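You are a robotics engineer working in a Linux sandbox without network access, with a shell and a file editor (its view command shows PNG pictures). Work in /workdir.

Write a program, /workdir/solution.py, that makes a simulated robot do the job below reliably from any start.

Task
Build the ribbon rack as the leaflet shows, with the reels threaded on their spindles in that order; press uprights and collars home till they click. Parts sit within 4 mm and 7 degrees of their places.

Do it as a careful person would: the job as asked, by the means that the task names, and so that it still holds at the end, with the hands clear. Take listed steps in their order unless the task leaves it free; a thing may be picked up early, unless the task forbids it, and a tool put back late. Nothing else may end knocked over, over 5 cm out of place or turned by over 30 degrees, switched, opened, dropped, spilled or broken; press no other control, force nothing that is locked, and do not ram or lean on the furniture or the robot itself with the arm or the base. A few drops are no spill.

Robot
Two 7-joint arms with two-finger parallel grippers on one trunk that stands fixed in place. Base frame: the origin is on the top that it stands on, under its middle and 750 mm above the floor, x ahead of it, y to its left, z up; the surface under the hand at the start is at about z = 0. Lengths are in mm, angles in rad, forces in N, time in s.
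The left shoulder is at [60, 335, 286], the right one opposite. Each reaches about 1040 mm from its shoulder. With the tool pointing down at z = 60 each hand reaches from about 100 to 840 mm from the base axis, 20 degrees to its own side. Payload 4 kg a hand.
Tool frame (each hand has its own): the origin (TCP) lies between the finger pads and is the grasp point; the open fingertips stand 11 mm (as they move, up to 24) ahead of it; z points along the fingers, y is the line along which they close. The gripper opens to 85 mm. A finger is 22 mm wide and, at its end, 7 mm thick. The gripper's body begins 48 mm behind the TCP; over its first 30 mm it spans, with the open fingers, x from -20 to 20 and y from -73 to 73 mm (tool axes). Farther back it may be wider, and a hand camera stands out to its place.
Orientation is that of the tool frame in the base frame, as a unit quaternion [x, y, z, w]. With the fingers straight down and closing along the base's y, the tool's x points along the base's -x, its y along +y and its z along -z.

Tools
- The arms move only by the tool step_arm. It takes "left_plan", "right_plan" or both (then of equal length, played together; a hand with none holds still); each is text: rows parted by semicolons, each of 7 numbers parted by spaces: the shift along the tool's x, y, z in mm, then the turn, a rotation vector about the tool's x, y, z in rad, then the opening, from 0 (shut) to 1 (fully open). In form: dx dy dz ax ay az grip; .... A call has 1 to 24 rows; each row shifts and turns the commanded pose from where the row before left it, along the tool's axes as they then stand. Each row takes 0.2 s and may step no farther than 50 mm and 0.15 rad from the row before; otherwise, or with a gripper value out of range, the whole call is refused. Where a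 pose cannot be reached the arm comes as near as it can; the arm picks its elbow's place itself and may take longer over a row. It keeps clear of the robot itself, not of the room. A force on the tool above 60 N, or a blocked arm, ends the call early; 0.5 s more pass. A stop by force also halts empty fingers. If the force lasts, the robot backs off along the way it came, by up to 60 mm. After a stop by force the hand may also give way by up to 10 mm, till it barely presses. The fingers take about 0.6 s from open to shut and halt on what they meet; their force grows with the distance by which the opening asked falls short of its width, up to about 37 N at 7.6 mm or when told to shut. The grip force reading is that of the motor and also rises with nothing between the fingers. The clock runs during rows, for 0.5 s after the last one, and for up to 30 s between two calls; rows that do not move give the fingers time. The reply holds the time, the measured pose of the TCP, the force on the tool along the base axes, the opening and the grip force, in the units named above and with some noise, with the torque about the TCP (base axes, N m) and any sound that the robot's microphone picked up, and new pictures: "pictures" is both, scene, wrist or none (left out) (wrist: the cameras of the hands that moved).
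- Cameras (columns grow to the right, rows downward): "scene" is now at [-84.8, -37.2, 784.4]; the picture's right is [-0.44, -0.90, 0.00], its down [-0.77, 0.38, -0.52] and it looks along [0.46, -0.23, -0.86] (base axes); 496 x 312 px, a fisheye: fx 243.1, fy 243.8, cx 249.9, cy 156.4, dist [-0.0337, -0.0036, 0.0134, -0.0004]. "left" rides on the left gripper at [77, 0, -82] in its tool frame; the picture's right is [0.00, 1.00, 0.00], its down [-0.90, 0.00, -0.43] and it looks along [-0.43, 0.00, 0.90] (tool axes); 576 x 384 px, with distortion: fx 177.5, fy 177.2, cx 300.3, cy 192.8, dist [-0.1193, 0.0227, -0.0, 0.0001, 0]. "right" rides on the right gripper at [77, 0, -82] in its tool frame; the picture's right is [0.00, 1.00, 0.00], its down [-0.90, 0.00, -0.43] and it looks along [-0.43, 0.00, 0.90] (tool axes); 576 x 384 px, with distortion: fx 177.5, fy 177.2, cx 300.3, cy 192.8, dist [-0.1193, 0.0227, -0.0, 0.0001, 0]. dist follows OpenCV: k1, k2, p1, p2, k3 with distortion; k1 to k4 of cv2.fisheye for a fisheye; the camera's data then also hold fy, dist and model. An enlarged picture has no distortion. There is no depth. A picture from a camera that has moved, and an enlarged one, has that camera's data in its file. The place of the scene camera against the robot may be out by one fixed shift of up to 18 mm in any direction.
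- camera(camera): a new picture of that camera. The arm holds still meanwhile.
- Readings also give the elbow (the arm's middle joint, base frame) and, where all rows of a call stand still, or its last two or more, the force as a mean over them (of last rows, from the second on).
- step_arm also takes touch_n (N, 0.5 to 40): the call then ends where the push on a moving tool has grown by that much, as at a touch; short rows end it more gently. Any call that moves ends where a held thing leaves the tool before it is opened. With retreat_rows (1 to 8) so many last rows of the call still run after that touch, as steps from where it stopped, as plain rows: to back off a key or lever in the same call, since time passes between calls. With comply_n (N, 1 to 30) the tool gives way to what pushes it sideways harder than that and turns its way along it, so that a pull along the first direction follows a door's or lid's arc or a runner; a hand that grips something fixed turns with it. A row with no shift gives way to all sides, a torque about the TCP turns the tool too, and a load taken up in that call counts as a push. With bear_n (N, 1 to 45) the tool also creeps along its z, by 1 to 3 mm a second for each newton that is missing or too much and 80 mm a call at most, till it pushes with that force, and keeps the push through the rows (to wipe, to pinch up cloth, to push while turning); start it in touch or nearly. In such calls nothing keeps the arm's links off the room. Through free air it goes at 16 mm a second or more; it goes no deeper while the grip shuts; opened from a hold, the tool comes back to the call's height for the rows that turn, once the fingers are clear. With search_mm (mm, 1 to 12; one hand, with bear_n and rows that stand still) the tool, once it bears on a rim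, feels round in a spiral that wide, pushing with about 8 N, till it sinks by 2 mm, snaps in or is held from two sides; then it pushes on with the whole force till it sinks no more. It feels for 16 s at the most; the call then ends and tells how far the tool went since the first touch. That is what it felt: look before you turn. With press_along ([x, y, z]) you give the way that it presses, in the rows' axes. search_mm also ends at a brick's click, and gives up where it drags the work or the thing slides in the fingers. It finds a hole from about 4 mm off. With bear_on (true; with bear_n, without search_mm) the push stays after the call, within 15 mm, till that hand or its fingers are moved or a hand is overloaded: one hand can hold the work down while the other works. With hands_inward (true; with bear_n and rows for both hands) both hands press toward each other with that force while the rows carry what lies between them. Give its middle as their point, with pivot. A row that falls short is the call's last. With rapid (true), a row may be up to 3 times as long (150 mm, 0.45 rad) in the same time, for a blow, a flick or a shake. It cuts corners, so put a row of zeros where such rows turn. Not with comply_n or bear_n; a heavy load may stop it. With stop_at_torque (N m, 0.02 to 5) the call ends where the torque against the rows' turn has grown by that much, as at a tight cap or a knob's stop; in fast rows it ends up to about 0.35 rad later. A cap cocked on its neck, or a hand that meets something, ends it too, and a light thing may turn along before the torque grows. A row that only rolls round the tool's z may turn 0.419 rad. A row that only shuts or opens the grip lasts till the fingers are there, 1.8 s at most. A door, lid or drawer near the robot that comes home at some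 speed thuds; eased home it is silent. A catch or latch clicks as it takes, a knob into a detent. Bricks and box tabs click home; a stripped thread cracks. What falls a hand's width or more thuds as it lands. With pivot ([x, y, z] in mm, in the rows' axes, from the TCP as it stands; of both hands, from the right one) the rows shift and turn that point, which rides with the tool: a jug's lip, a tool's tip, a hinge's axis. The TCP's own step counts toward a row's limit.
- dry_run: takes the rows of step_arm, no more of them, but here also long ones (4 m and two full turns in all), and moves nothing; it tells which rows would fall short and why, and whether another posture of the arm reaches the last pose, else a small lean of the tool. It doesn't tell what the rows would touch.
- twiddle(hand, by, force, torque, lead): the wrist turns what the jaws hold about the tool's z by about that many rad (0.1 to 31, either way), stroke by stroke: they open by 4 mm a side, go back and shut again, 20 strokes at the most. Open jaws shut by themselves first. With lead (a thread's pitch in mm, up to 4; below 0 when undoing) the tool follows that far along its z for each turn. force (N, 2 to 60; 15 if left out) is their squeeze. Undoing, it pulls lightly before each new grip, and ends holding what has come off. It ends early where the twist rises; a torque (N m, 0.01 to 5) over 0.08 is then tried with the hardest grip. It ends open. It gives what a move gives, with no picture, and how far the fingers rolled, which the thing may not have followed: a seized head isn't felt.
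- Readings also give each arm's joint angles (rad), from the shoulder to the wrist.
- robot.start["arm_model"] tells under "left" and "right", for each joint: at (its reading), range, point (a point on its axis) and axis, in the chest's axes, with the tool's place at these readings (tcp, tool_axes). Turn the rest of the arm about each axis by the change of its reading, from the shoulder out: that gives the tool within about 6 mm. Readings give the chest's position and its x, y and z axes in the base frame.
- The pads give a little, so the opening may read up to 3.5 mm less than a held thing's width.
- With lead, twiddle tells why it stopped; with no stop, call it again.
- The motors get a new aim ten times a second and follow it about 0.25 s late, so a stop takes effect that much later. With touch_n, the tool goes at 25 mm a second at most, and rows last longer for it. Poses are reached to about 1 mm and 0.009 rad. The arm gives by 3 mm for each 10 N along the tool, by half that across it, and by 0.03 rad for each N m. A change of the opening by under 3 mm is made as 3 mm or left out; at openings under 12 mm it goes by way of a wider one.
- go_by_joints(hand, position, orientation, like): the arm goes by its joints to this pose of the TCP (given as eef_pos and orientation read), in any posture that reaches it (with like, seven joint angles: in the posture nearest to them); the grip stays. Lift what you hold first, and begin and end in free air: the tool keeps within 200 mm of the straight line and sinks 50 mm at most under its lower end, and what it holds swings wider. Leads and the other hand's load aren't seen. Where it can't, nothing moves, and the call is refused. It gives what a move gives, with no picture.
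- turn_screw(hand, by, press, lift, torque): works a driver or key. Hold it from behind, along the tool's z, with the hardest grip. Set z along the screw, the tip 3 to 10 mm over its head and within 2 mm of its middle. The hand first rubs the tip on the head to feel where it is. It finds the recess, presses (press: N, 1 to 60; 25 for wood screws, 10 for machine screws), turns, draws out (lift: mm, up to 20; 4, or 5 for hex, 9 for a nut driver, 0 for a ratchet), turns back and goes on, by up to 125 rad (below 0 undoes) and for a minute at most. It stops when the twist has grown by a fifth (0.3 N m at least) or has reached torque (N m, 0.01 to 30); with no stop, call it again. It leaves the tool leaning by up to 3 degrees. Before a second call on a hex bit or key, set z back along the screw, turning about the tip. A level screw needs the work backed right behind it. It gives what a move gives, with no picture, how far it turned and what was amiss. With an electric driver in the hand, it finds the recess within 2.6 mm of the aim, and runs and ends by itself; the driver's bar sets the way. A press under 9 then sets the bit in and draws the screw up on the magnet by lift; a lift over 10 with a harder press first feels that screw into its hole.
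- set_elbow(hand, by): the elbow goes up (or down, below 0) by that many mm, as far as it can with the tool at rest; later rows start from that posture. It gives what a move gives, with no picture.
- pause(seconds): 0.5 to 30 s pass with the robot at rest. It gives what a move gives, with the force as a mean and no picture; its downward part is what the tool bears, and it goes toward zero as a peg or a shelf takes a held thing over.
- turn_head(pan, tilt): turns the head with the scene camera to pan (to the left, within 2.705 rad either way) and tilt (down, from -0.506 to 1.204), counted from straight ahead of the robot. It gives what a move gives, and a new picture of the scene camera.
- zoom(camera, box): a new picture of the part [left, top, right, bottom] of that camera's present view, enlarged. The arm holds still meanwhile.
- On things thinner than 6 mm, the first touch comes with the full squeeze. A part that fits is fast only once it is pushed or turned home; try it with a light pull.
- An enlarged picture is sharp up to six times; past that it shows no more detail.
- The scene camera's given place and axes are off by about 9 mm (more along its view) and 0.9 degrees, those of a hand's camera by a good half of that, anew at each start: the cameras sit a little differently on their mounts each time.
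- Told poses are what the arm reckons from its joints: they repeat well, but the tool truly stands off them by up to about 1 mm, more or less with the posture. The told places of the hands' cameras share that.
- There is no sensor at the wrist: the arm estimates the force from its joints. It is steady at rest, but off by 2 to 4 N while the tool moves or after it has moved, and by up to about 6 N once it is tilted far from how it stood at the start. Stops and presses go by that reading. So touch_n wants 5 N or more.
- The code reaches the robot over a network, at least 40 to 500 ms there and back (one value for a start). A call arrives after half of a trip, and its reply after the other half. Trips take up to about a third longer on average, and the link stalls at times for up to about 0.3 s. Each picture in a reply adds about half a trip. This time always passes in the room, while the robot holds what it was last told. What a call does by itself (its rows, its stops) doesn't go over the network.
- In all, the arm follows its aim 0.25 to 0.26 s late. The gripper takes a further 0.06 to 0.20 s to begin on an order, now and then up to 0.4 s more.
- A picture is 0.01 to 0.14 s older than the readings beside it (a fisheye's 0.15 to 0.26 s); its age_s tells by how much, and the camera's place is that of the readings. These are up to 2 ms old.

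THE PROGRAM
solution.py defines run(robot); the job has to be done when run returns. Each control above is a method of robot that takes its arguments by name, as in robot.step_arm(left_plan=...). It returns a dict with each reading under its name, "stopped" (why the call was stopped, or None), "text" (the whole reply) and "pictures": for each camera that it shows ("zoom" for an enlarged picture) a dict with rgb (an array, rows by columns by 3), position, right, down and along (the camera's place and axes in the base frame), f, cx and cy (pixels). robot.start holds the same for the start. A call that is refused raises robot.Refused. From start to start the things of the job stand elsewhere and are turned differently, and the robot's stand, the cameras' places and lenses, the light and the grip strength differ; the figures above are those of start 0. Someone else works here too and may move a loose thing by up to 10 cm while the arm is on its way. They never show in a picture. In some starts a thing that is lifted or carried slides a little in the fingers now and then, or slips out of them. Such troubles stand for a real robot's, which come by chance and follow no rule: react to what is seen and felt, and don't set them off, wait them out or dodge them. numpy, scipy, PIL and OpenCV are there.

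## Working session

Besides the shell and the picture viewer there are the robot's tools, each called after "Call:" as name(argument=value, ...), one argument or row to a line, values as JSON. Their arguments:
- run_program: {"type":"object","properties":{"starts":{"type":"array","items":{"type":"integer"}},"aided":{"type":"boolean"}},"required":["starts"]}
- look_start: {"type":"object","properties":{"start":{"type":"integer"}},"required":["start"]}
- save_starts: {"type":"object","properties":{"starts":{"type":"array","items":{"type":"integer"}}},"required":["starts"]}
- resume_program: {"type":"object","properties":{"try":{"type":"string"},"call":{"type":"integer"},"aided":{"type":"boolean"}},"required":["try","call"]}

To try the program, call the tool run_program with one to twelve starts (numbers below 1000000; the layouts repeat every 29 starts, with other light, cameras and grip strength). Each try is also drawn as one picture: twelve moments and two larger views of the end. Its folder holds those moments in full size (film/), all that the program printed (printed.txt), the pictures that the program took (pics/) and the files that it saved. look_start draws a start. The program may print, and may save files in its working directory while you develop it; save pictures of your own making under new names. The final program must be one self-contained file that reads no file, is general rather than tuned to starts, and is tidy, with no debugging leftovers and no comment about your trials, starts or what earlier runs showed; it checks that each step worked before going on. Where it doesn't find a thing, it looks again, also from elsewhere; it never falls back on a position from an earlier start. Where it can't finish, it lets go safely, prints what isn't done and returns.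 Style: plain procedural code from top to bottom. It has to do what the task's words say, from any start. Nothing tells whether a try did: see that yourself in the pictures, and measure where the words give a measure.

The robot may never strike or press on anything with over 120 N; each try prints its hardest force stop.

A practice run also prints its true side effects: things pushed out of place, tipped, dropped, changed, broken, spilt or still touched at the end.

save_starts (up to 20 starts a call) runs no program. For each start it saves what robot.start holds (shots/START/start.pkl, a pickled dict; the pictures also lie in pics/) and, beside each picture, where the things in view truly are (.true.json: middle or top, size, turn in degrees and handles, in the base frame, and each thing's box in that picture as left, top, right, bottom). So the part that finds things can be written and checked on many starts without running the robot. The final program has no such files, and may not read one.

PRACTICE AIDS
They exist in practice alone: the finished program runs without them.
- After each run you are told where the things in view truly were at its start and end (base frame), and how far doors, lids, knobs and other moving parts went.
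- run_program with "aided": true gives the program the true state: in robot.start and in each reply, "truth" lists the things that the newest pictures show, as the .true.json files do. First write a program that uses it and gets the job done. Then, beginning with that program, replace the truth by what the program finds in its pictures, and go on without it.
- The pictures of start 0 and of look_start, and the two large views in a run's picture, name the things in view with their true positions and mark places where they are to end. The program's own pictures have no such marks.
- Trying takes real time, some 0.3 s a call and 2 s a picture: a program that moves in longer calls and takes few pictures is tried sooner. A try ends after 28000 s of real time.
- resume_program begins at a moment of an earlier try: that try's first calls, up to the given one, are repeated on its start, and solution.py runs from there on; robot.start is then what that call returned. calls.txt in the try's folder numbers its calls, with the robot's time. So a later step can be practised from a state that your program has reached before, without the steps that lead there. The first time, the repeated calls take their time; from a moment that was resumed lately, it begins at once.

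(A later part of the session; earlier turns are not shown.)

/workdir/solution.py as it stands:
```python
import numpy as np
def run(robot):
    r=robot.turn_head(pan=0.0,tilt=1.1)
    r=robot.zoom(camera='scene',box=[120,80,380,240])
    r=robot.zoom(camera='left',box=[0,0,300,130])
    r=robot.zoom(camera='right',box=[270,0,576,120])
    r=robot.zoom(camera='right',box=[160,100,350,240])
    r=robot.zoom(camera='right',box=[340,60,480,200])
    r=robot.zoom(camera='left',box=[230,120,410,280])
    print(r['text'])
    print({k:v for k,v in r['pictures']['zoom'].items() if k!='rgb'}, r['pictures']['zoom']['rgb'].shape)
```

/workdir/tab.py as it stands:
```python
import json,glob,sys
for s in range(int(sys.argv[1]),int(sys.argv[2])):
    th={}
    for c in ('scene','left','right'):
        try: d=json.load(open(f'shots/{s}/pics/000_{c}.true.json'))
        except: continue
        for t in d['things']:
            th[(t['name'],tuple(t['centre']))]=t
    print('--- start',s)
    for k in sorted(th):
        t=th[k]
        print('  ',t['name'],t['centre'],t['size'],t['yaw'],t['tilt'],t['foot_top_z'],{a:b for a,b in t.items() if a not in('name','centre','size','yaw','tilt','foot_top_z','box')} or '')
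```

```bash
cd /workdir; ls -R runs/003_start0; cat runs/003_start0/calls.txt; python3 tab.py 8 20
```

```text
runs/003_start0:
calls.txt
film
film.png
pics
printed.txt
solution.py

runs/003_start0/film:
00_0s.png
01_0s.png
02_0s.png
03_1s.png
04_1s.png
05_1s.png
06_1s.png
07_1s.png
08_1s.png
09_4s.png
10_4s.png
11_4s.png

runs/003_start0/pics:
000_left.json
000_left.png
000_right.json
000_right.png
000_scene.json
000_scene.png
001_scene.json
001_scene.png
002_zoom.json
002_zoom.png
003_zoom.json
003_zoom.png
004_zoom.json
004_zoom.png
005_zoom.json
005_zoom.png
006_zoom.json
006_zoom.png
007_zoom.json
007_zoom.png
1 1.5 s turn_head
2 1.9 s zoom
3 2.4 s zoom
4 2.8 s zoom
5 3.3 s zoom
6 3.7 s zoom
7 4.1 s zoom
--- start 8
   guide bar [442.0, -457.0, 8.0] [168.0, 15.0, 15.0] 167.0 0 [0.0, 15.0] 
   narrow ribbon reel [396.0, 197.0, 15.0] [54.0, 54.0, 20.0] -90.0 10 [0.0, 30.0] 
   narrow ribbon reel [454.0, 296.0, 18.0] [54.0, 54.0, 20.0] 90.0 0 [8.0, 28.0] 
   narrow ribbon reel [540.0, 124.0, 18.0] [54.0, 54.0, 20.0] 90.0 0 [8.0, 28.0] 
   narrow ribbon reel [626.0, 296.0, 18.0] [54.0, 54.0, 20.0] 90.0 0 [8.0, 28.0] 
   narrow ribbon reel [688.0, 199.0, 14.0] [54.0, 54.0, 20.0] 106.0 10 [-1.0, 30.0] 
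   rack upright [483.0, -405.0, 69.0] [12.0, 150.0, 120.0] 90.0 0 [9.0, 129.0] 
   rack upright [483.0, -345.0, 69.0] [12.0, 150.0, 120.0] 90.0 0 [9.0, 129.0] 
   reel spindle [480.0, -215.0, 84.0] [32.0, 32.0, 149.0] 90.0 0 [9.0, 158.0] 
   reel spindle [594.0, -390.0, 14.0] [32.0, 32.0, 149.0] -160.0 92 [-4.0, 33.0] 
   ribbon rack base [536.0, -64.0, 12.0] [184.0, 177.0, 24.0] -169.0 0 [0.0, 24.0] 
   spindle collar [692.0, -398.0, 9.0] [32.0, 30.0, 10.0] 72.0 18 [-1.0, 20.0] 
   wide ribbon reel [398.0, 91.0, 17.0] [54.0, 54.0, 25.0] -75.0 11 [-1.0, 36.0] 
   wide ribbon reel [540.0, 296.0, 21.0] [54.0, 54.0, 25.0] 90.0 0 [8.0, 33.0] 
   wide ribbon reel [547.0, 199.0, 21.0] [54.0, 54.0, 25.0] -74.0 0 [8.0, 33.0] 
   wide ribbon reel [705.0, -96.0, 13.0] [54.0, 54.0, 25.0] 12.0 0 [0.0, 25.0] 
--- start 9
   guide bar [653.0, -449.0, 13.0] [168.0, 15.0, 15.0] 27.0 3 [2.0, 24.0] 
   narrow ribbon reel [454.0, 160.0, 18.0] [54.0, 54.0, 20.0] 90.0 0 [8.0, 28.0] 
   narrow ribbon reel [454.0, 246.0, 18.0] [54.0, 54.0, 20.0] 90.0 0 [8.0, 28.0] 
   narrow ribbon reel [540.0, 74.0, 18.0] [54.0, 54.0, 20.0] 90.0 0 [8.0, 28.0] 
   narrow ribbon reel [626.0, 246.0, 18.0] [54.0, 54.0, 20.0] 90.0 0 [8.0, 28.0] 
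   narrow ribbon reel [711.0, 150.0, 10.0] [54.0, 54.0, 20.0] -179.0 0 [0.0, 20.0] 
   rack upright [478.0, -458.0, 69.0] [12.0, 150.0, 120.0] 87.0 0 [9.0, 129.0] 
   rack upright [481.0, -398.0, 69.0] [12.0, 150.0, 120.0] 87.0 0 [9.0, 129.0] 
   reel spindle [484.0, -268.0, 84.0] [32.0, 32.0, 149.0] 87.0 0 [9.0, 158.0] 
   reel spindle [701.0, -370.0, 13.0] [32.0, 32.0, 149.0] 96.0 101 [-21.0, 46.0] 
   ribbon rack base [512.0, -105.0, 12.0] [184.0, 177.0, 24.0] 99.0 0 [0.0, 24.0] 
   spindle collar [606.0, -407.0, 13.0] [32.0, 30.0, 10.0] -80.0 0 [8.0, 18.0] 
   wide ribbon reel [388.0, 71.0, 16.0] [54.0, 54.0, 25.0] 110.0 9 [-1.0, 34.0] 
   wide ribbon reel [526.0, 183.0, 21.0] [54.0, 54.0, 25.0] 176.0 0 [8.0, 33.0] 
   wide ribbon reel [607.0, 160.0, 21.0] [54.0, 54.0, 25.0] -83.0 0 [8.0, 33.0] 
   wide ribbon reel [688.0, -58.0, 13.0] [54.0, 54.0, 25.0] -59.0 0 [0.0, 25.0] 
--- start 10
   guide bar [644.0, -395.0, 13.0] [168.0, 15.0, 15.0] -66.0 2 [3.0, 24.0] 
   narrow ribbon reel [454.0, 296.0, 18.0] [54.0, 54.0, 20.0] 90.0 0 [8.0, 28.0] 
   narrow ribbon reel [477.0, 121.0, 18.0] [54.0, 54.0, 20.0] 90.0 0 [8.0, 28.0] 
   narrow ribbon reel [619.0, 292.0, 18.0] [54.0, 54.0, 20.0] 114.0 0 [8.0, 28.0] 
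   narrow ribbon reel [626.0, 210.0, 18.0] [54.0, 54.0, 20.0] 90.0 0 [8.0, 28.0] 
   narrow ribbon reel [700.0, 290.0, 10.0] [54.0, 54.0, 20.0] -101.0 0 [0.0, 20.0] 
   rack upright [483.0, -405.0, 69.0] [12.0, 150.0, 120.0] 90.0 0 [9.0, 129.0] 
   rack upright [483.0, -345.0, 69.0] [12.0, 150.0, 120.0] 90.0 0 [9.0, 129.0] 
   reel spindle [480.0, -275.0, 84.0] [32.0, 32.0, 149.0] 90.0 0 [9.0, 158.0] 
   reel spindle [500.0, -213.0, 30.0] [32.0, 32.0, 149.0] 70.0 90 [10.0, 49.0] 
   ribbon rack base [532.0, -56.0, 12.0] [184.0, 177.0, 24.0] 86.0 0 [0.0, 24.0] 
   spindle collar [697.0, -372.0, 5.0] [32.0, 30.0, 10.0] 174.0 0 [0.0, 10.0] 
   wide ribbon reel [373.0, 271.0, 13.0] [54.0, 54.0, 25.0] -113.0 0 [0.0, 25.0] 
   wide ribbon reel [472.0, 214.0, 21.0] [54.0, 54.0, 25.0] 19.0 0 [8.0, 33.0] 
   wide ribbon reel [540.0, 296.0, 21.0] [54.0, 54.0, 25.0] 90.0 0 [8.0, 33.0] 
   wide ribbon reel [704.0, -74.0, 13.0] [54.0, 54.0, 25.0] 56.0 0 [0.0, 25.0] 
--- start 11
   guide bar [679.0, -113.0, 24.0] [168.0, 15.0, 15.0] 135.0 0 [16.0, 32.0] 
   narrow ribbon reel [112.0, 177.0, 18.0] [54.0, 54.0, 20.0] 135.0 0 [8.0, 28.0] 
   narrow ribbon reel [173.0, 116.0, 18.0] [54.0, 54.0, 20.0] 135.0 0 [8.0, 28.0] 
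   narrow ribbon reel [294.0, 116.0, 18.0] [54.0, 54.0, 20.0] 135.0 0 [8.0, 28.0] 
   narrow ribbon reel [294.0, 238.0, 18.0] [54.0, 54.0, 20.0] 135.0 0 [8.0, 28.0] 
   narrow ribbon reel [338.0, 312.0, 10.0] [54.0, 54.0, 20.0] 48.0 0 [0.0, 20.0] 
   rack upright [585.0, -256.0, 69.0] [12.0, 150.0, 120.0] 135.0 0 [9.0, 129.0] 
   rack upright [628.0, -298.0, 69.0] [12.0, 150.0, 120.0] 135.0 0 [9.0, 129.0] 
   reel spindle [491.0, -166.0, 84.0] [32.0, 32.0, 149.0] 135.0 0 [9.0, 158.0] 
   reel spindle [601.0, -400.0, 14.0] [32.0, 32.0, 149.0] -141.0 92 [-8.0, 36.0] 
   ribbon rack base [380.0, -51.0, 12.0] [184.0, 177.0, 24.0] 143.0 0 [0.0, 24.0] 
   spindle collar [755.0, -204.0, 13.0] [32.0, 30.0, 10.0] 167.0 0 [8.0, 18.0] 
   wide ribbon reel [173.0, 238.0, 21.0] [54.0, 54.0, 25.0] 135.0 0 [8.0, 33.0] 
   wide ribbon reel [202.0, -18.0, 13.0] [54.0, 54.0, 25.0] -42.0 0 [0.0, 25.0] 
   wide ribbon reel [233.0, 177.0, 21.0] [54.0, 54.0, 25.0] 135.0 0 [8.0, 33.0] 
   wide ribbon reel [502.0, 77.0, 13.0] [54.0, 54.0, 25.0] 101.0 0 [0.0, 25.0] 
--- start 12
   guide bar [580.0, -407.0, 19.0] [168.0, 15.0, 15.0] 143.0 9 [0.0, 38.0] 
   narrow ribbon reel [420.0, 292.0, 18.0] [54.0, 54.0, 20.0] -178.0 0 [8.0, 28.0] 
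   narrow ribbon reel [454.0, 210.0, 18.0] [54.0, 54.0, 20.0] 90.0 0 [8.0, 28.0] 
   narrow ribbon reel [540.0, 124.0, 18.0] [54.0, 54.0, 20.0] 90.0 0 [8.0, 28.0] 
   narrow ribbon reel [626.0, 296.0, 18.0] [54.0, 54.0, 20.0] 90.0 0 [8.0, 28.0] 
   narrow ribbon reel [676.0, 218.0, 16.0] [54.0, 54.0, 20.0] 82.0 13 [-1.0, 32.0] 
   rack upright [483.0, -405.0, 69.0] [12.0, 150.0, 120.0] 90.0 0 [9.0, 129.0] 
   rack upright [483.0, -345.0, 69.0] [12.0, 150.0, 120.0] 90.0 0 [9.0, 129.0] 
   reel spindle [480.0, -215.0, 84.0] [32.0, 32.0, 149.0] 90.0 0 [9.0, 158.0] 
   reel spindle [695.0, -340.0, 15.0] [32.0, 32.0, 149.0] 116.0 99 [-16.0, 46.0] 
   ribbon rack base [458.0, -66.0, 12.0] [184.0, 177.0, 24.0] 93.0 0 [0.0, 24.0] 
   spindle collar [596.0, -302.0, 13.0] [32.0, 30.0, 10.0] -120.0 0 [8.0, 18.0] 
   wide ribbon reel [454.0, 124.0, 21.0] [54.0, 54.0, 25.0] 90.0 0 [8.0, 33.0] 
   wide ribbon reel [540.0, 210.0, 21.0] [54.0, 54.0, 25.0] 90.0 0 [8.0, 33.0] 
   wide ribbon reel [540.0, 296.0, 21.0] [54.0, 54.0, 25.0] 90.0 0 [8.0, 33.0] 
   wide ribbon reel [635.0, 14.0, 13.0] [54.0, 54.0, 25.0] 99.0 0 [0.0, 25.0] 
--- start 13
   guide bar [608.0, -447.0, 12.0] [168.0, 15.0, 15.0] -10.0 3 [0.0, 24.0] 
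   narrow ribbon reel [388.0, 291.0, 10.0] [54.0, 54.0, 20.0] -169.0 0 [0.0, 20.0] 
   narrow ribbon reel [398.0, 207.0, 15.0] [54.0, 54.0, 20.0] 1.0 11 [0.0, 30.0] 
   narrow ribbon reel [540.0, 124.0, 18.0] [54.0, 54.0, 20.0] 90.0 0 [8.0, 28.0] 
   narrow ribbon reel [626.0, 296.0, 18.0] [54.0, 54.0, 20.0] 90.0 0 [8.0, 28.0] 
   narrow ribbon reel [708.0, 269.0, 10.0] [54.0, 54.0, 20.0] -75.0 0 [0.0, 20.0] 
   rack upright [483.0, -405.0, 69.0] [12.0, 150.0, 120.0] 90.0 0 [9.0, 129.0] 
   rack upright [483.0, -345.0, 69.0] [12.0, 150.0, 120.0] 90.0 0 [9.0, 129.0] 
   reel spindle [480.0, -215.0, 84.0] [32.0, 32.0, 149.0] 90.0 0 [9.0, 158.0] 
   reel spindle [626.0, -377.0, 19.0] [32.0, 32.0, 149.0] 35.0 95 [-11.0, 48.0] 
   ribbon rack base [524.0, -63.0, 12.0] [184.0, 177.0, 24.0] 91.0 0 [0.0, 24.0] 
   spindle collar [613.0, -296.0, 13.0] [32.0, 30.0, 10.0] -115.0 0 [8.0, 18.0] 
   wide ribbon reel [388.0, 119.0, 16.0] [54.0, 54.0, 25.0] -48.0 9 [-2.0, 35.0] 
   wide ribbon reel [538.0, 222.0, 21.0] [54.0, 54.0, 25.0] -158.0 0 [8.0, 33.0] 
   wide ribbon reel [540.0, 296.0, 21.0] [54.0, 54.0, 25.0] 90.0 0 [8.0, 33.0] 
   wide ribbon reel [619.0, 92.0, 21.0] [54.0, 54.0, 25.0] -67.0 0 [8.0, 33.0] 
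--- start 14
   guide bar [652.0, -384.0, 13.0] [168.0, 15.0, 15.0] 41.0 3 [2.0, 24.0] 
   narrow ribbon reel [384.0, 205.0, 10.0] [54.0, 54.0, 20.0] -108.0 0 [0.0, 20.0] 
   narrow ribbon reel [454.0, 296.0, 18.0] [54.0, 54.0, 20.0] 90.0 0 [8.0, 28.0] 
   narrow ribbon reel [527.0, 139.0, 18.0] [54.0, 54.0, 20.0] -97.0 0 [8.0, 28.0] 
   narrow ribbon reel [626.0, 210.0, 18.0] [54.0, 54.0, 20.0] 90.0 0 [8.0, 28.0] 
   narrow ribbon reel [626.0, 296.0, 18.0] [54.0, 54.0, 20.0] 90.0 0 [8.0, 28.0] 
   rack upright [483.0, -405.0, 69.0] [12.0, 150.0, 120.0] 90.0 0 [9.0, 129.0] 
   rack upright [483.0, -345.0, 69.0] [12.0, 150.0, 120.0] 90.0 0 [9.0, 129.0] 
   reel spindle [426.0, -463.0, 20.0] [32.0, 32.0, 149.0] 126.0 86 [-1.0, 42.0] 
   reel spindle [480.0, -215.0, 84.0] [32.0, 32.0, 149.0] 90.0 0 [9.0, 158.0] 
   ribbon rack base [483.0, -33.0, 12.0] [184.0, 177.0, 24.0] 88.0 0 [0.0, 24.0] 
   spindle collar [714.0, -370.0, 5.0] [32.0, 30.0, 10.0] -172.0 0 [0.0, 10.0] 
   wide ribbon reel [454.0, 124.0, 21.0] [54.0, 54.0, 25.0] 90.0 0 [8.0, 33.0] 
   wide ribbon reel [540.0, 210.0, 21.0] [54.0, 54.0, 25.0] 90.0 0 [8.0, 33.0] 
   wide ribbon reel [540.0, 296.0, 21.0] [54.0, 54.0, 25.0] 90.0 0 [8.0, 33.0] 
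   wide ribbon reel [678.0, -26.0, 13.0] [54.0, 54.0, 25.0] 121.0 0 [0.0, 25.0] 
--- start 15
   guide bar [709.0, -373.0, 8.0] [168.0, 15.0, 15.0] -80.0 0 [0.0, 15.0] 
   narrow ribbon reel [386.0, 225.0, 10.0] [54.0, 54.0, 20.0] -148.0 0 [0.0, 20.0] 
   narrow ribbon reel [417.0, 313.0, 17.0] [54.0, 54.0, 20.0] -46.0 18 [-4.0, 39.0] 
   narrow ribbon reel [548.0, 124.0, 18.0] [54.0, 54.0, 20.0] 91.0 0 [8.0, 28.0] 
   narrow ribbon reel [632.0, 297.0, 18.0] [54.0, 54.0, 20.0] 91.0 0 [8.0, 28.0] 
   narrow ribbon reel [687.0, 214.0, 15.0] [54.0, 54.0, 20.0] 140.0 11 [-2.0, 32.0] 
   rack upright [483.0, -405.0, 69.0] [12.0, 150.0, 120.0] 90.0 0 [9.0, 129.0] 
   rack upright [483.0, -345.0, 69.0] [12.0, 150.0, 120.0] 90.0 0 [9.0, 129.0] 
   reel spindle [480.0, -215.0, 84.0] [32.0, 32.0, 149.0] 90.0 0 [9.0, 158.0] 
   reel spindle [597.0, -317.0, 19.0] [32.0, 32.0, 149.0] -27.0 95 [-11.0, 48.0] 
   ribbon rack base [475.0, -39.0, 12.0] [184.0, 177.0, 24.0] 97.0 0 [0.0, 24.0] 
   spindle collar [618.0, -416.0, 13.0] [32.0, 30.0, 10.0] -86.0 0 [8.0, 18.0] 
   wide ribbon reel [407.0, 113.0, 18.0] [54.0, 54.0, 25.0] -178.0 11 [0.0, 35.0] 
   wide ribbon reel [546.0, 296.0, 21.0] [54.0, 54.0, 25.0] 91.0 0 [8.0, 33.0] 
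   wide ribbon reel [594.0, 205.0, 21.0] [54.0, 54.0, 25.0] 151.0 0 [8.0, 33.0] 
   wide ribbon reel [633.0, -99.0, 13.0] [54.0, 54.0, 25.0] -167.0 0 [0.0, 25.0] 
--- start 16
   guide bar [676.0, -360.0, 12.0] [168.0, 15.0, 15.0] -55.0 34 [-3.0, 27.0] 
   narrow ribbon reel [454.0, 210.0, 18.0] [54.0, 54.0, 20.0] 90.0 0 [8.0, 28.0] 
   narrow ribbon reel [454.0, 296.0, 18.0] [54.0, 54.0, 20.0] 90.0 0 [8.0, 28.0] 
   narrow ribbon reel [540.0, 124.0, 18.0] [54.0, 54.0, 20.0] 90.0 0 [8.0, 28.0] 
   narrow ribbon reel [625.0, 190.0, 18.0] [54.0, 54.0, 20.0] -69.0 0 [8.0, 28.0] 
   narrow ribbon reel [626.0, 296.0, 18.0] [54.0, 54.0, 20.0] 90.0 0 [8.0, 28.0] 
   rack upright [483.0, -405.0, 69.0] [12.0, 150.0, 120.0] 90.0 0 [9.0, 129.0] 
   rack upright [483.0, -345.0, 69.0] [12.0, 150.0, 120.0] 90.0 0 [9.0, 129.0] 
   reel spindle [480.0, -275.0, 84.0] [32.0, 32.0, 149.0] 90.0 0 [9.0, 158.0] 
   reel spindle [510.0, -215.0, 29.0] [32.0, 32.0, 149.0] -133.0 85 [6.0, 51.0] 
   ribbon rack base [512.0, -29.0, 12.0] [184.0, 177.0, 24.0] 91.0 0 [0.0, 24.0] 
   spindle collar [604.0, -437.0, 12.0] [32.0, 30.0, 10.0] -174.0 32 [-1.0, 26.0] 
   wide ribbon reel [376.0, 257.0, 13.0] [54.0, 54.0, 25.0] -144.0 0 [0.0, 25.0] 
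   wide ribbon reel [540.0, 210.0, 21.0] [54.0, 54.0, 25.0] 90.0 0 [8.0, 33.0] 
   wide ribbon reel [540.0, 296.0, 21.0] [54.0, 54.0, 25.0] 90.0 0 [8.0, 33.0] 
   wide ribbon reel [664.0, -31.0, 13.0] [54.0, 54.0, 25.0] 178.0 0 [0.0, 25.0] 
--- start 17
   guide bar [650.0, -310.0, 24.0] [168.0, 15.0, 15.0] 90.0 0 [16.0, 32.0] 
   narrow ribbon reel [411.0, 281.0, 17.0] [54.0, 54.0, 20.0] -178.0 16 [0.0, 35.0] 
   narrow ribbon reel [454.0, 210.0, 18.0] [54.0, 54.0, 20.0] 90.0 0 [8.0, 28.0] 
   narrow ribbon reel [540.0, 124.0, 18.0] [54.0, 54.0, 20.0] 90.0 0 [8.0, 28.0] 
   narrow ribbon reel [626.0, 210.0, 18.0] [54.0, 54.0, 20.0] 90.0 0 [8.0, 28.0] 
   narrow ribbon reel [684.0, 308.0, 15.0] [54.0, 54.0, 20.0] 36.0 10 [-2.0, 31.0] 
   rack upright [483.0, -405.0, 69.0] [12.0, 150.0, 120.0] 90.0 0 [9.0, 129.0] 
   rack upright [483.0, -345.0, 69.0] [12.0, 150.0, 120.0] 90.0 0 [9.0, 129.0] 
   reel spindle [480.0, -215.0, 84.0] [32.0, 32.0, 149.0] 90.0 0 [9.0, 158.0] 
   reel spindle [591.0, -373.0, 18.0] [32.0, 32.0, 149.0] 14.0 96 [-5.0, 42.0] 
   ribbon rack base [524.0, -58.0, 12.0] [184.0, 177.0, 24.0] 88.0 0 [0.0, 24.0] 
   spindle collar [703.0, -383.0, 5.0] [32.0, 30.0, 10.0] -14.0 0 [0.0, 10.0] 
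   wide ribbon reel [454.0, 124.0, 21.0] [54.0, 54.0, 25.0] 90.0 0 [8.0, 33.0] 
   wide ribbon reel [540.0, 210.0, 21.0] [54.0, 54.0, 25.0] 90.0 0 [8.0, 33.0] 
   wide ribbon reel [540.0, 296.0, 21.0] [54.0, 54.0, 25.0] 90.0 0 [8.0, 33.0] 
   wide ribbon reel [669.0, 22.0, 13.0] [54.0, 54.0, 25.0] 24.0 0 [0.0, 25.0] 
--- start 18
   guide bar [689.0, -354.0, 12.0] [168.0, 15.0, 15.0] 117.0 3 [0.0, 24.0] 
   narrow ribbon reel [405.0, 290.0, 16.0] [54.0, 54.0, 20.0] 56.0 13 [-2.0, 35.0] 
   narrow ribbon reel [454.0, 210.0, 18.0] [54.0, 54.0, 20.0] 90.0 0 [8.0, 28.0] 
   narrow ribbon reel [540.0, 124.0, 18.0] [54.0, 54.0, 20.0] 90.0 0 [8.0, 28.0] 
   narrow ribbon reel [626.0, 296.0, 18.0] [54.0, 54.0, 20.0] 90.0 0 [8.0, 28.0] 
   narrow ribbon reel [711.0, 271.0, 10.0] [54.0, 54.0, 20.0] -42.0 0 [0.0, 20.0] 
   rack upright [483.0, -405.0, 69.0] [12.0, 150.0, 120.0] 90.0 0 [9.0, 129.0] 
   rack upright [483.0, -345.0, 69.0] [12.0, 150.0, 120.0] 90.0 0 [9.0, 129.0] 
   reel spindle [505.0, -220.0, 30.0] [32.0, 32.0, 149.0] 24.0 90 [10.0, 49.0] 
   reel spindle [609.0, -331.0, 19.0] [32.0, 32.0, 149.0] 148.0 95 [-8.0, 45.0] 
   ribbon rack base [581.0, -54.0, 12.0] [184.0, 177.0, 24.0] -175.0 0 [0.0, 24.0] 
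   spindle collar [570.0, -280.0, 13.0] [32.0, 30.0, 10.0] 90.0 0 [8.0, 18.0] 
   wide ribbon reel [390.0, 114.0, 17.0] [54.0, 54.0, 25.0] -130.0 9 [-2.0, 35.0] 
   wide ribbon reel [497.0, 286.0, 21.0] [54.0, 54.0, 25.0] 152.0 0 [8.0, 33.0] 
   wide ribbon reel [540.0, 210.0, 21.0] [54.0, 54.0, 25.0] 90.0 0 [8.0, 33.0] 
   wide ribbon reel [661.0, 103.0, 21.0] [54.0, 54.0, 25.0] -178.0 0 [8.0, 33.0] 
--- start 19
   guide bar [625.0, -354.0, 16.0] [168.0, 15.0, 15.0] 99.0 0 [8.0, 23.0] 
   narrow ribbon reel [395.0, 201.0, 15.0] [54.0, 54.0, 20.0] 96.0 10 [-1.0, 30.0] 
   narrow ribbon reel [467.0, 277.0, 18.0] [54.0, 54.0, 20.0] 12.0 0 [8.0, 28.0] 
   narrow ribbon reel [540.0, 124.0, 18.0] [54.0, 54.0, 20.0] 90.0 0 [8.0, 28.0] 
   narrow ribbon reel [679.0, 299.0, 15.0] [54.0, 54.0, 20.0] -9.0 12 [-1.0, 31.0] 
   narrow ribbon reel [686.0, 211.0, 14.0] [54.0, 54.0, 20.0] 102.0 10 [-1.0, 30.0] 
   rack upright [483.0, -405.0, 69.0] [12.0, 150.0, 120.0] 90.0 0 [9.0, 129.0] 
   rack upright [483.0, -345.0, 69.0] [12.0, 150.0, 120.0] 90.0 0 [9.0, 129.0] 
   reel spindle [448.0, -459.0, 14.0] [32.0, 32.0, 149.0] 112.0 92 [-4.0, 33.0] 
   reel spindle [480.0, -215.0, 84.0] [32.0, 32.0, 149.0] 90.0 0 [9.0, 158.0] 
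   ribbon rack base [490.0, -53.0, 12.0] [184.0, 177.0, 24.0] 100.0 0 [0.0, 24.0] 
   spindle collar [544.0, -281.0, 13.0] [32.0, 30.0, 10.0] -141.0 0 [8.0, 18.0] 
   wide ribbon reel [454.0, 124.0, 21.0] [54.0, 54.0, 25.0] 90.0 0 [8.0, 33.0] 
   wide ribbon reel [564.0, 302.0, 21.0] [54.0, 54.0, 25.0] -115.0 0 [8.0, 33.0] 
   wide ribbon reel [598.0, 205.0, 21.0] [54.0, 54.0, 25.0] 17.0 0 [8.0, 33.0] 
   wide ribbon reel [675.0, 75.0, 18.0] [54.0, 54.0, 25.0] 160.0 12 [-1.0, 37.0] 
```

View /workdir/runs/003_start0/film.png

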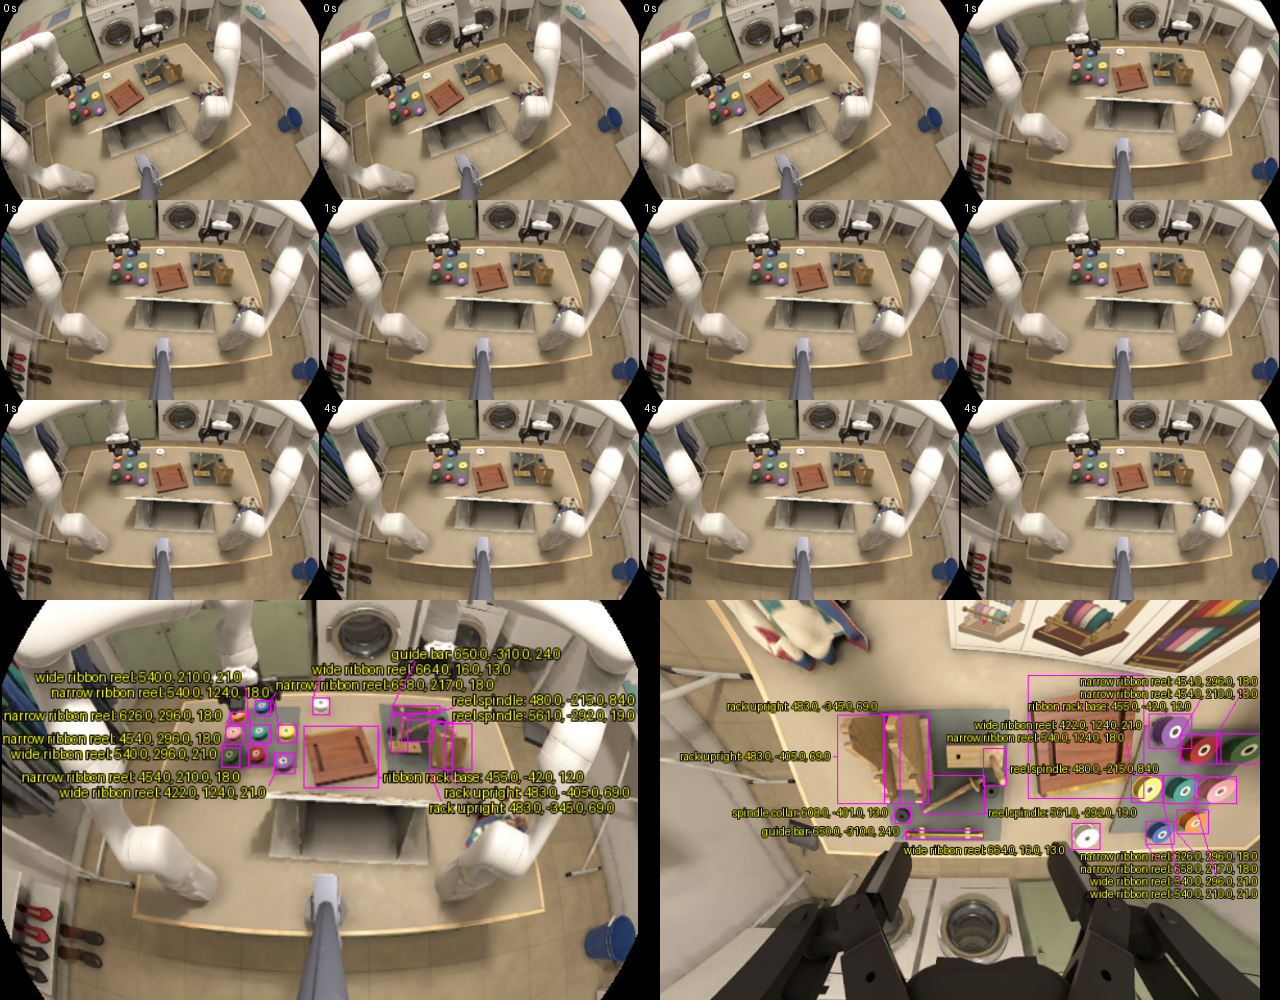

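```bash
cd /workdir; cat > mont.py <<'E'
import sys
from PIL import Image
# mont.py out cols scale files...
out=sys.argv[1]; cols=int(sys.argv[2]); sc=float(sys.argv[3]); fs=sys.argv[4:]
ims=[Image.open(f).convert('RGB') for f in fs]
w=int(max(i.width for i in ims)*sc); h=int(max(i.height for i in ims)*sc)
rows=(len(ims)+cols-1)//cols
M=Image.new('RGB',(w*cols,h*rows))
for k,i in enumerate(ims):
    M.paste(i.resize((int(i.width*sc),int(i.height*sc)),Image.LANCZOS),((k%cols)*w,(k//cols)*h))
M.save(out)
E
python3 mont.py /tmp/m.png 2 1.3 runs/003_start0/pics/00[2-7]_zoom.png
```

```text
(no output)
```

View /tmp/m.png

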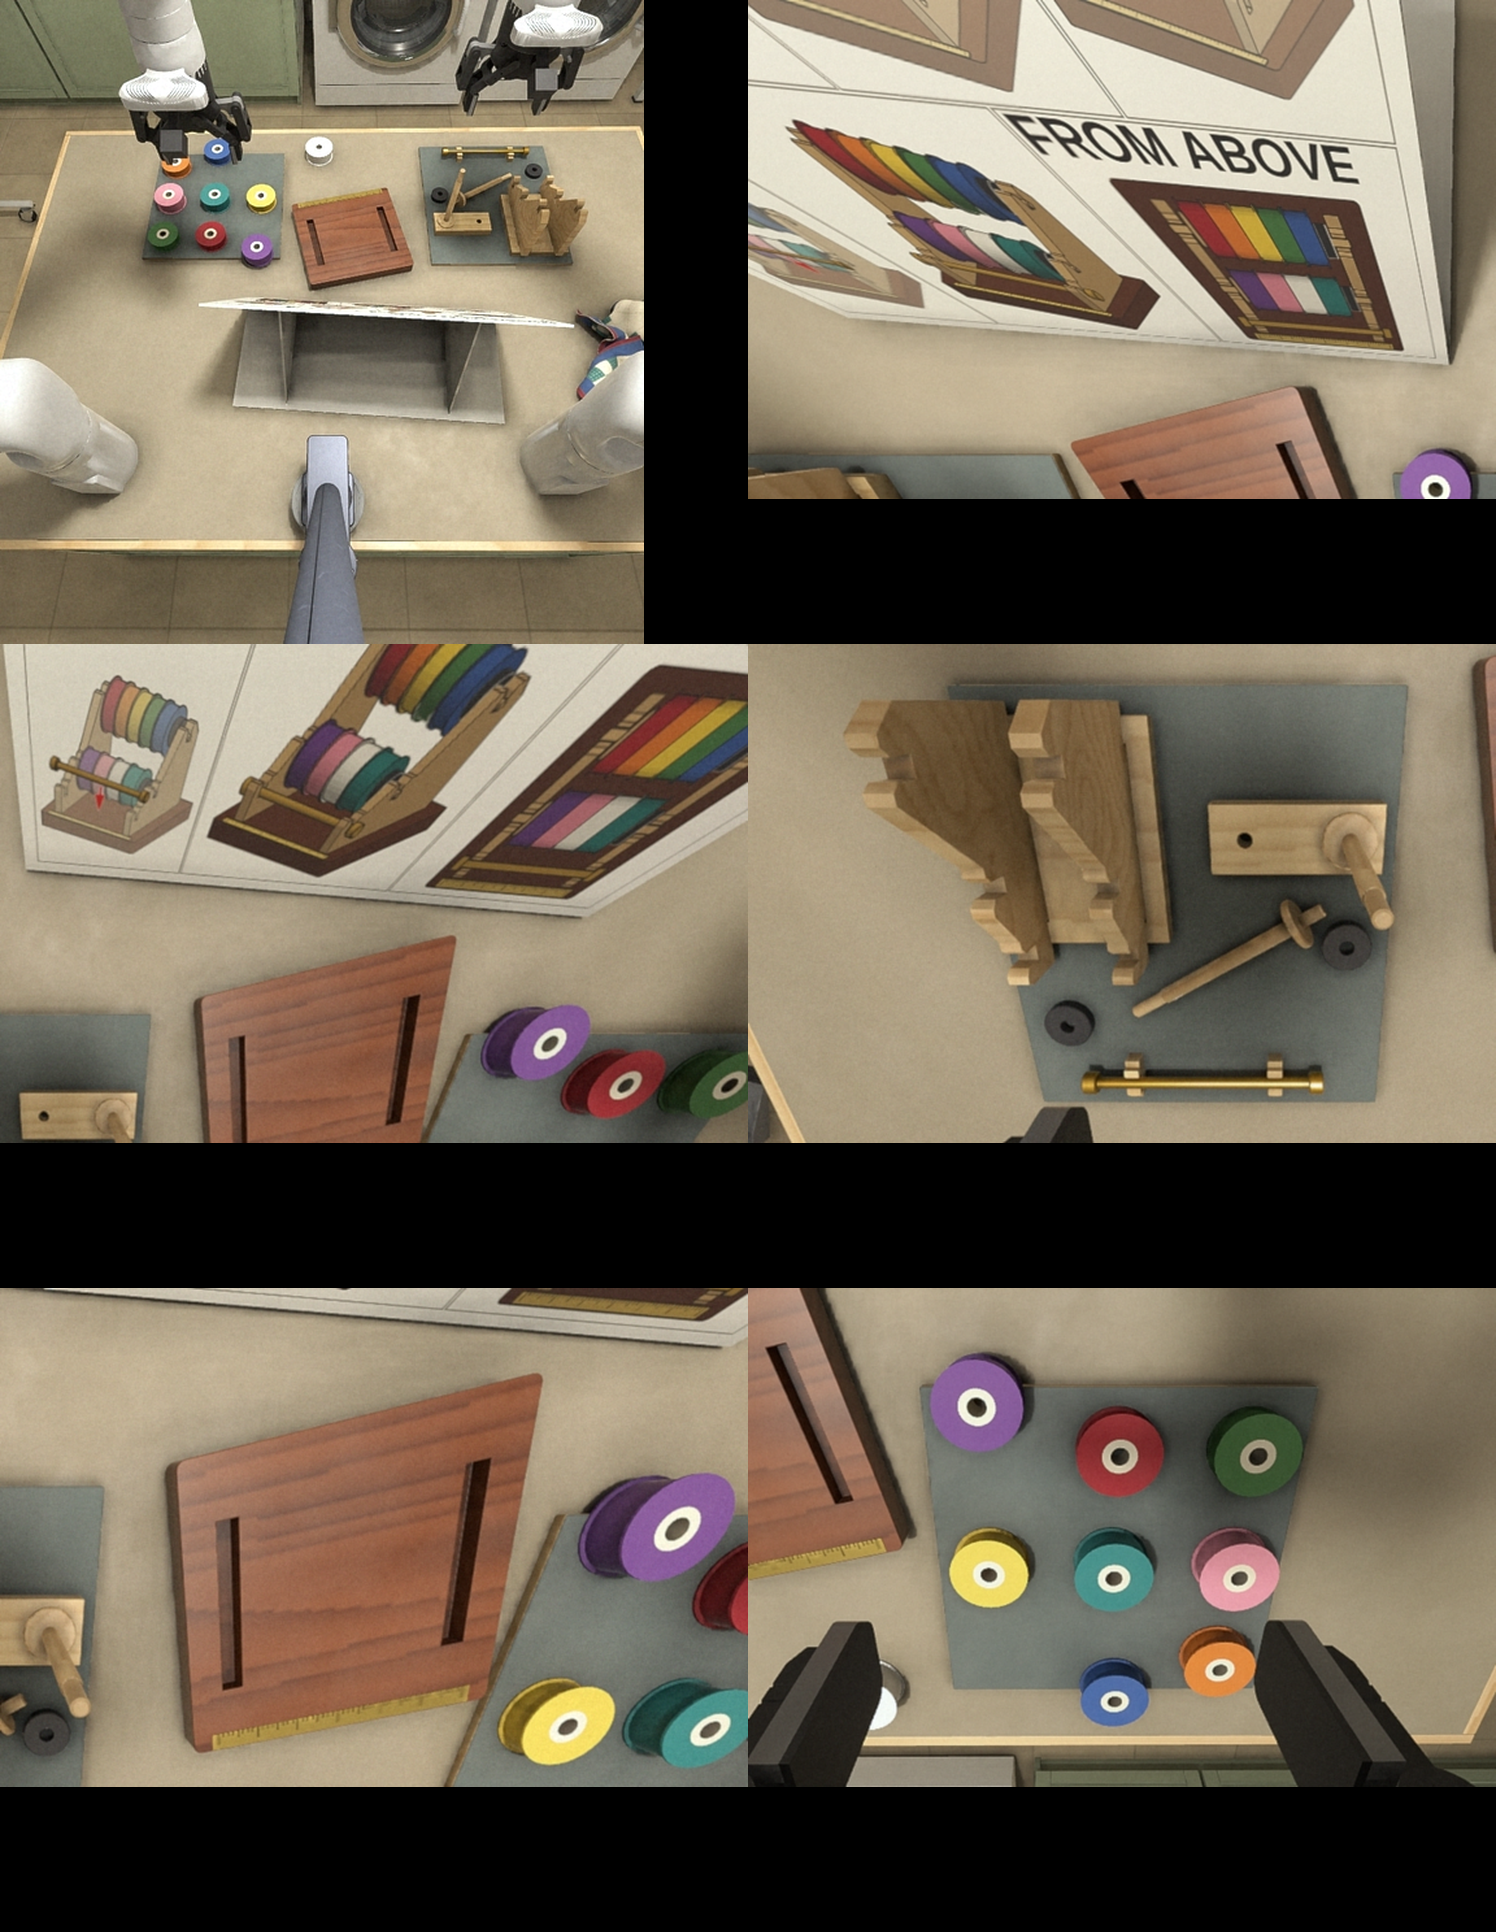

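```bash
cd /workdir; python3 mont.py /tmp/m.png 4 1.0 $(for i in $(seq 0 19); do echo shots/$i/pics/000_scene.png; done)
```

```text
(no output)
```

View /tmp/m.png

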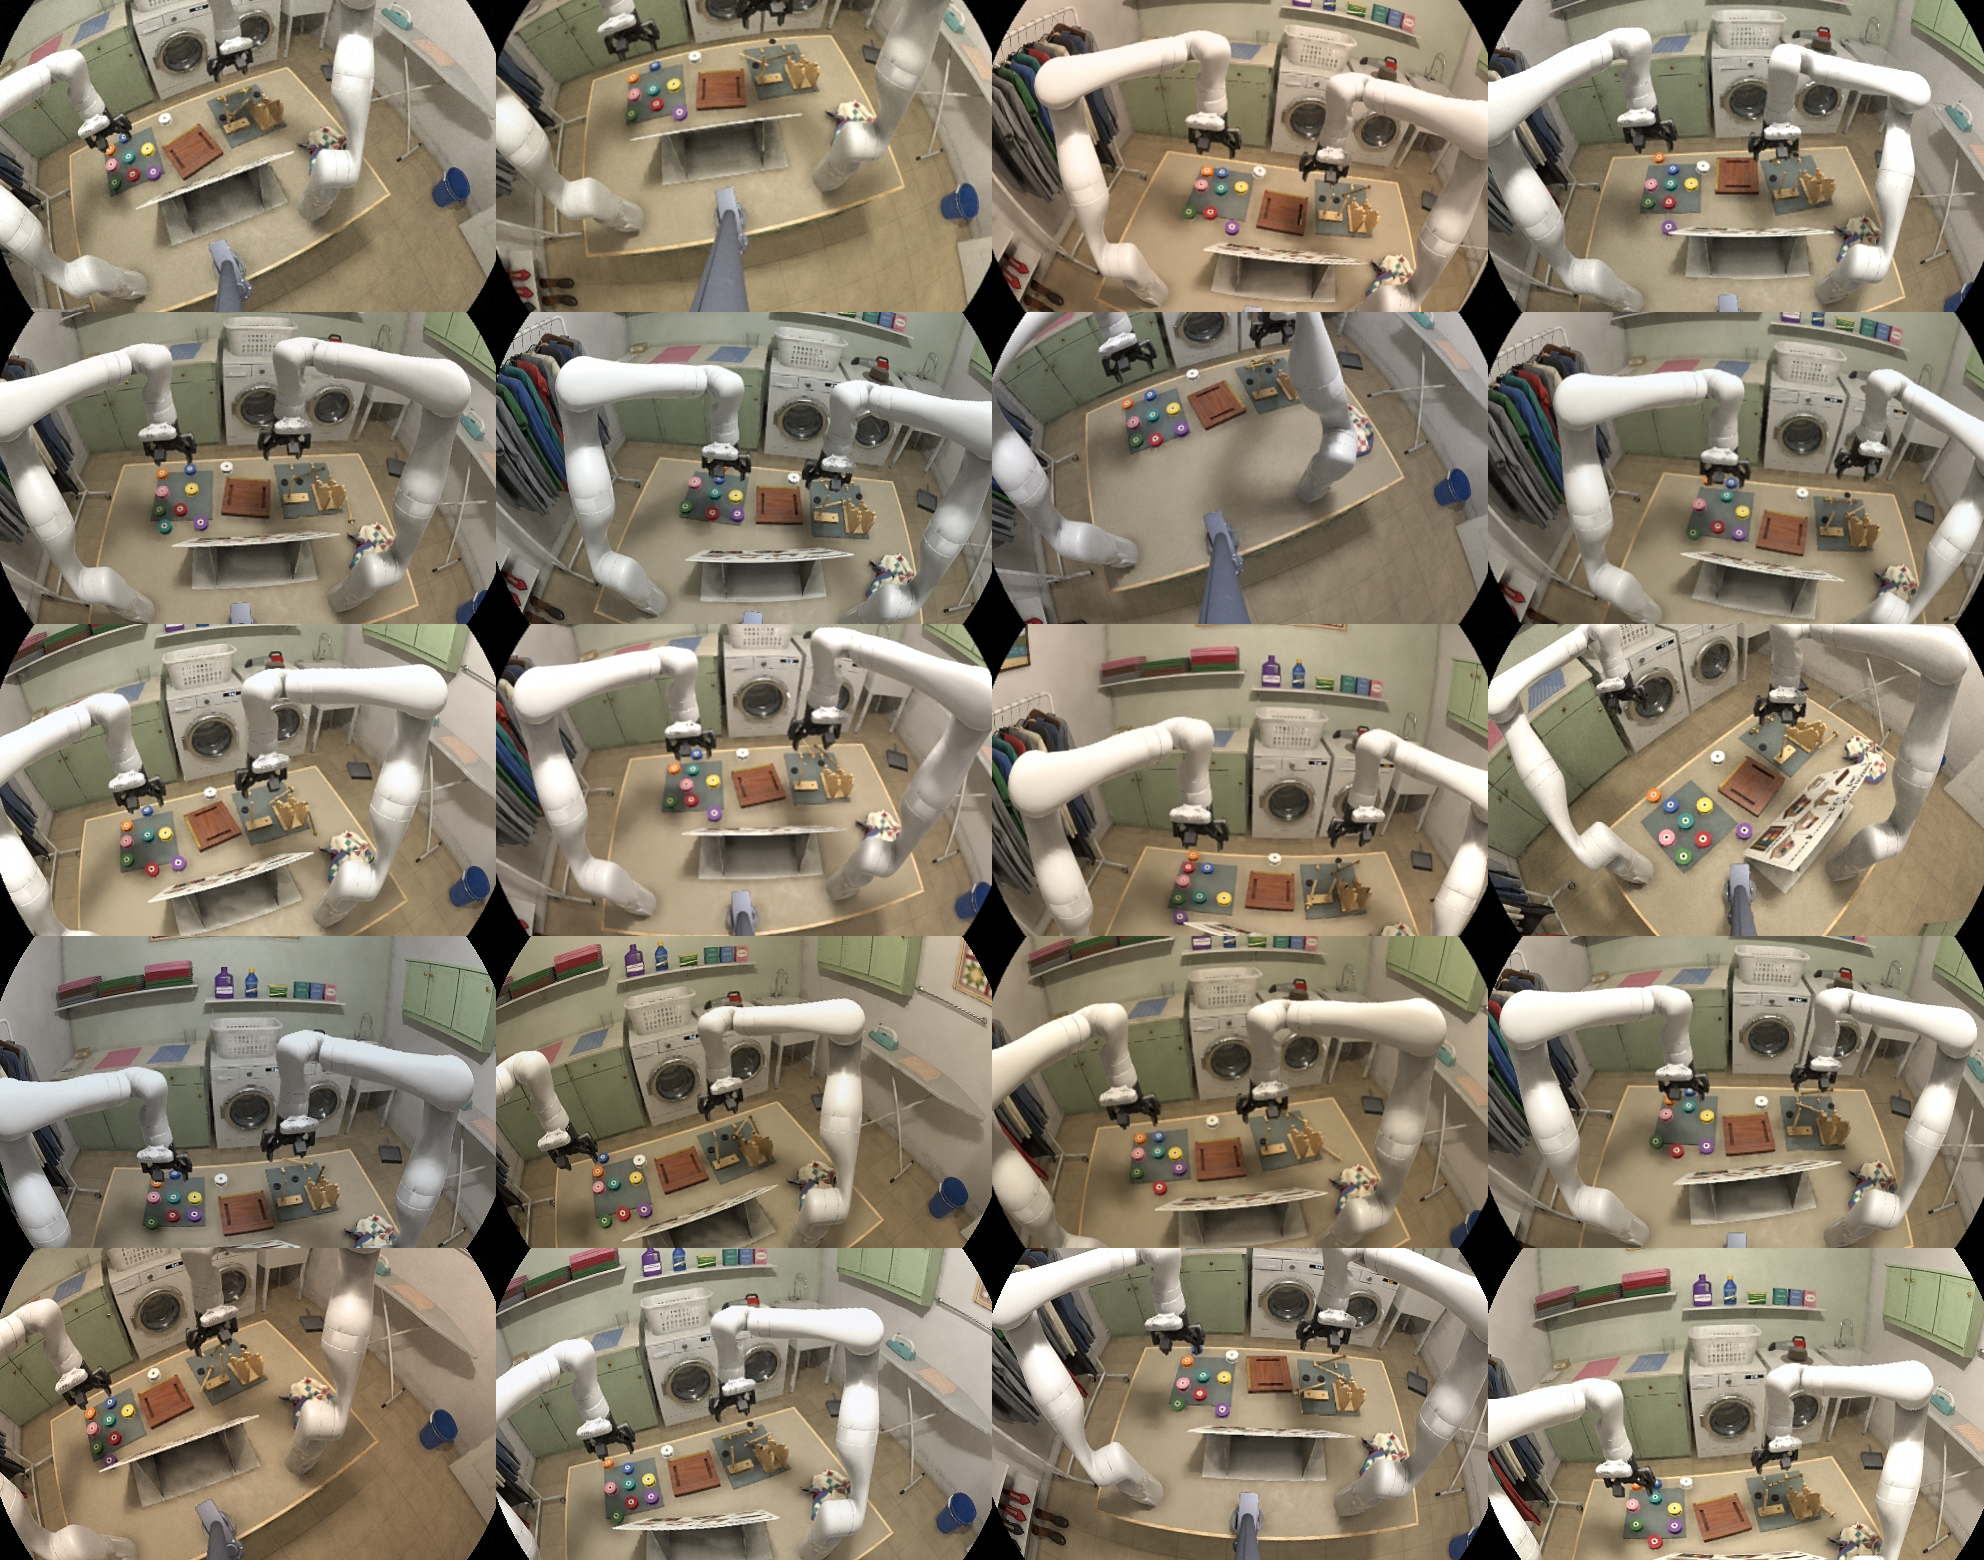

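```bash
cd /workdir; cat > lib0.py <<'E'
import numpy as np, pickle
from scipy.spatial.transform import Rotation as Rot
S={}
def init(robot):
    S['robot']=robot; S['r']=robot.start; S['grip']={'left':1.0,'right':1.0}
def pose(h):
    r=S['r']; return np.array(r[h+'_eef_pos'],float), Rot.from_quat(r[h+'_orientation']).as_matrix()
def down(yaw=0,pitch=0,roll=0):
    R0=np.diag([-1.,1,-1])
    return Rot.from_euler('z',yaw,degrees=True).as_matrix()@R0@Rot.from_euler('yx',[pitch,roll],degrees=True).as_matrix()
def rows(p0,R0,p1,R1,g,step=40,ang=0.14):
    rv=Rot.from_matrix(R0.T@R1).as_rotvec()
    n=max(1,int(np.ceil(max(np.linalg.norm(p1-p0)/step,np.linalg.norm(rv)/ang))))
    out=[];R=R0
    for i in range(n):
        d=R.T@(p1-p0)/n
        out.append(' '.join('%.4f'%v for v in [*d,*(rv/n),g]))
        R=R@Rot.from_rotvec(rv/n).as_matrix()
    return out
def move(h,p,R=None,g=None,step=40,**kw):
    p0,R0=pose(h)
    if R is None: R=R0
    if g is not None: S['grip'][h]=g
    rs=rows(p0,R0,np.array(p,float),R,S['grip'][h],step)
    for i in range(0,len(rs),24):
        S['r']=S['robot'].step_arm(**{h+'_plan':';'.join(rs[i:i+24])},**kw)
        if S['r']['stopped']: print('stopped',S['r']['stopped']);break
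    q,Q=pose(h)
    print(h,'at',q,'err',np.round(q-p,1),np.round(Rot.from_matrix(Q@R.T).as_rotvec(),3),'F',S['r'][h+'_wrist_force'],'j',S['r'][h+'_joint angles'],'t',S['r']['t'])
    return S['r']
E
cat > ex.py <<'E'
def run(robot):
    init(robot)
    move('left',[450,400,330],down())
    move('right',[560,-200,330],down())
    move('right',[560,-200,330],down(90))
    move('right',[560,-60,330],down(170))
    r=move('right',[520,-60,280],down(180,-30),pictures='both')
    print(r['text'])
    robot.zoom(camera='right',box=[140,60,460,280])
    robot.zoom(camera='right',box=[180,90,300,200])
    robot.zoom(camera='right',box=[300,90,420,200])
E
cat lib0.py ex.py > solution.py
```

```text
(no output)
```

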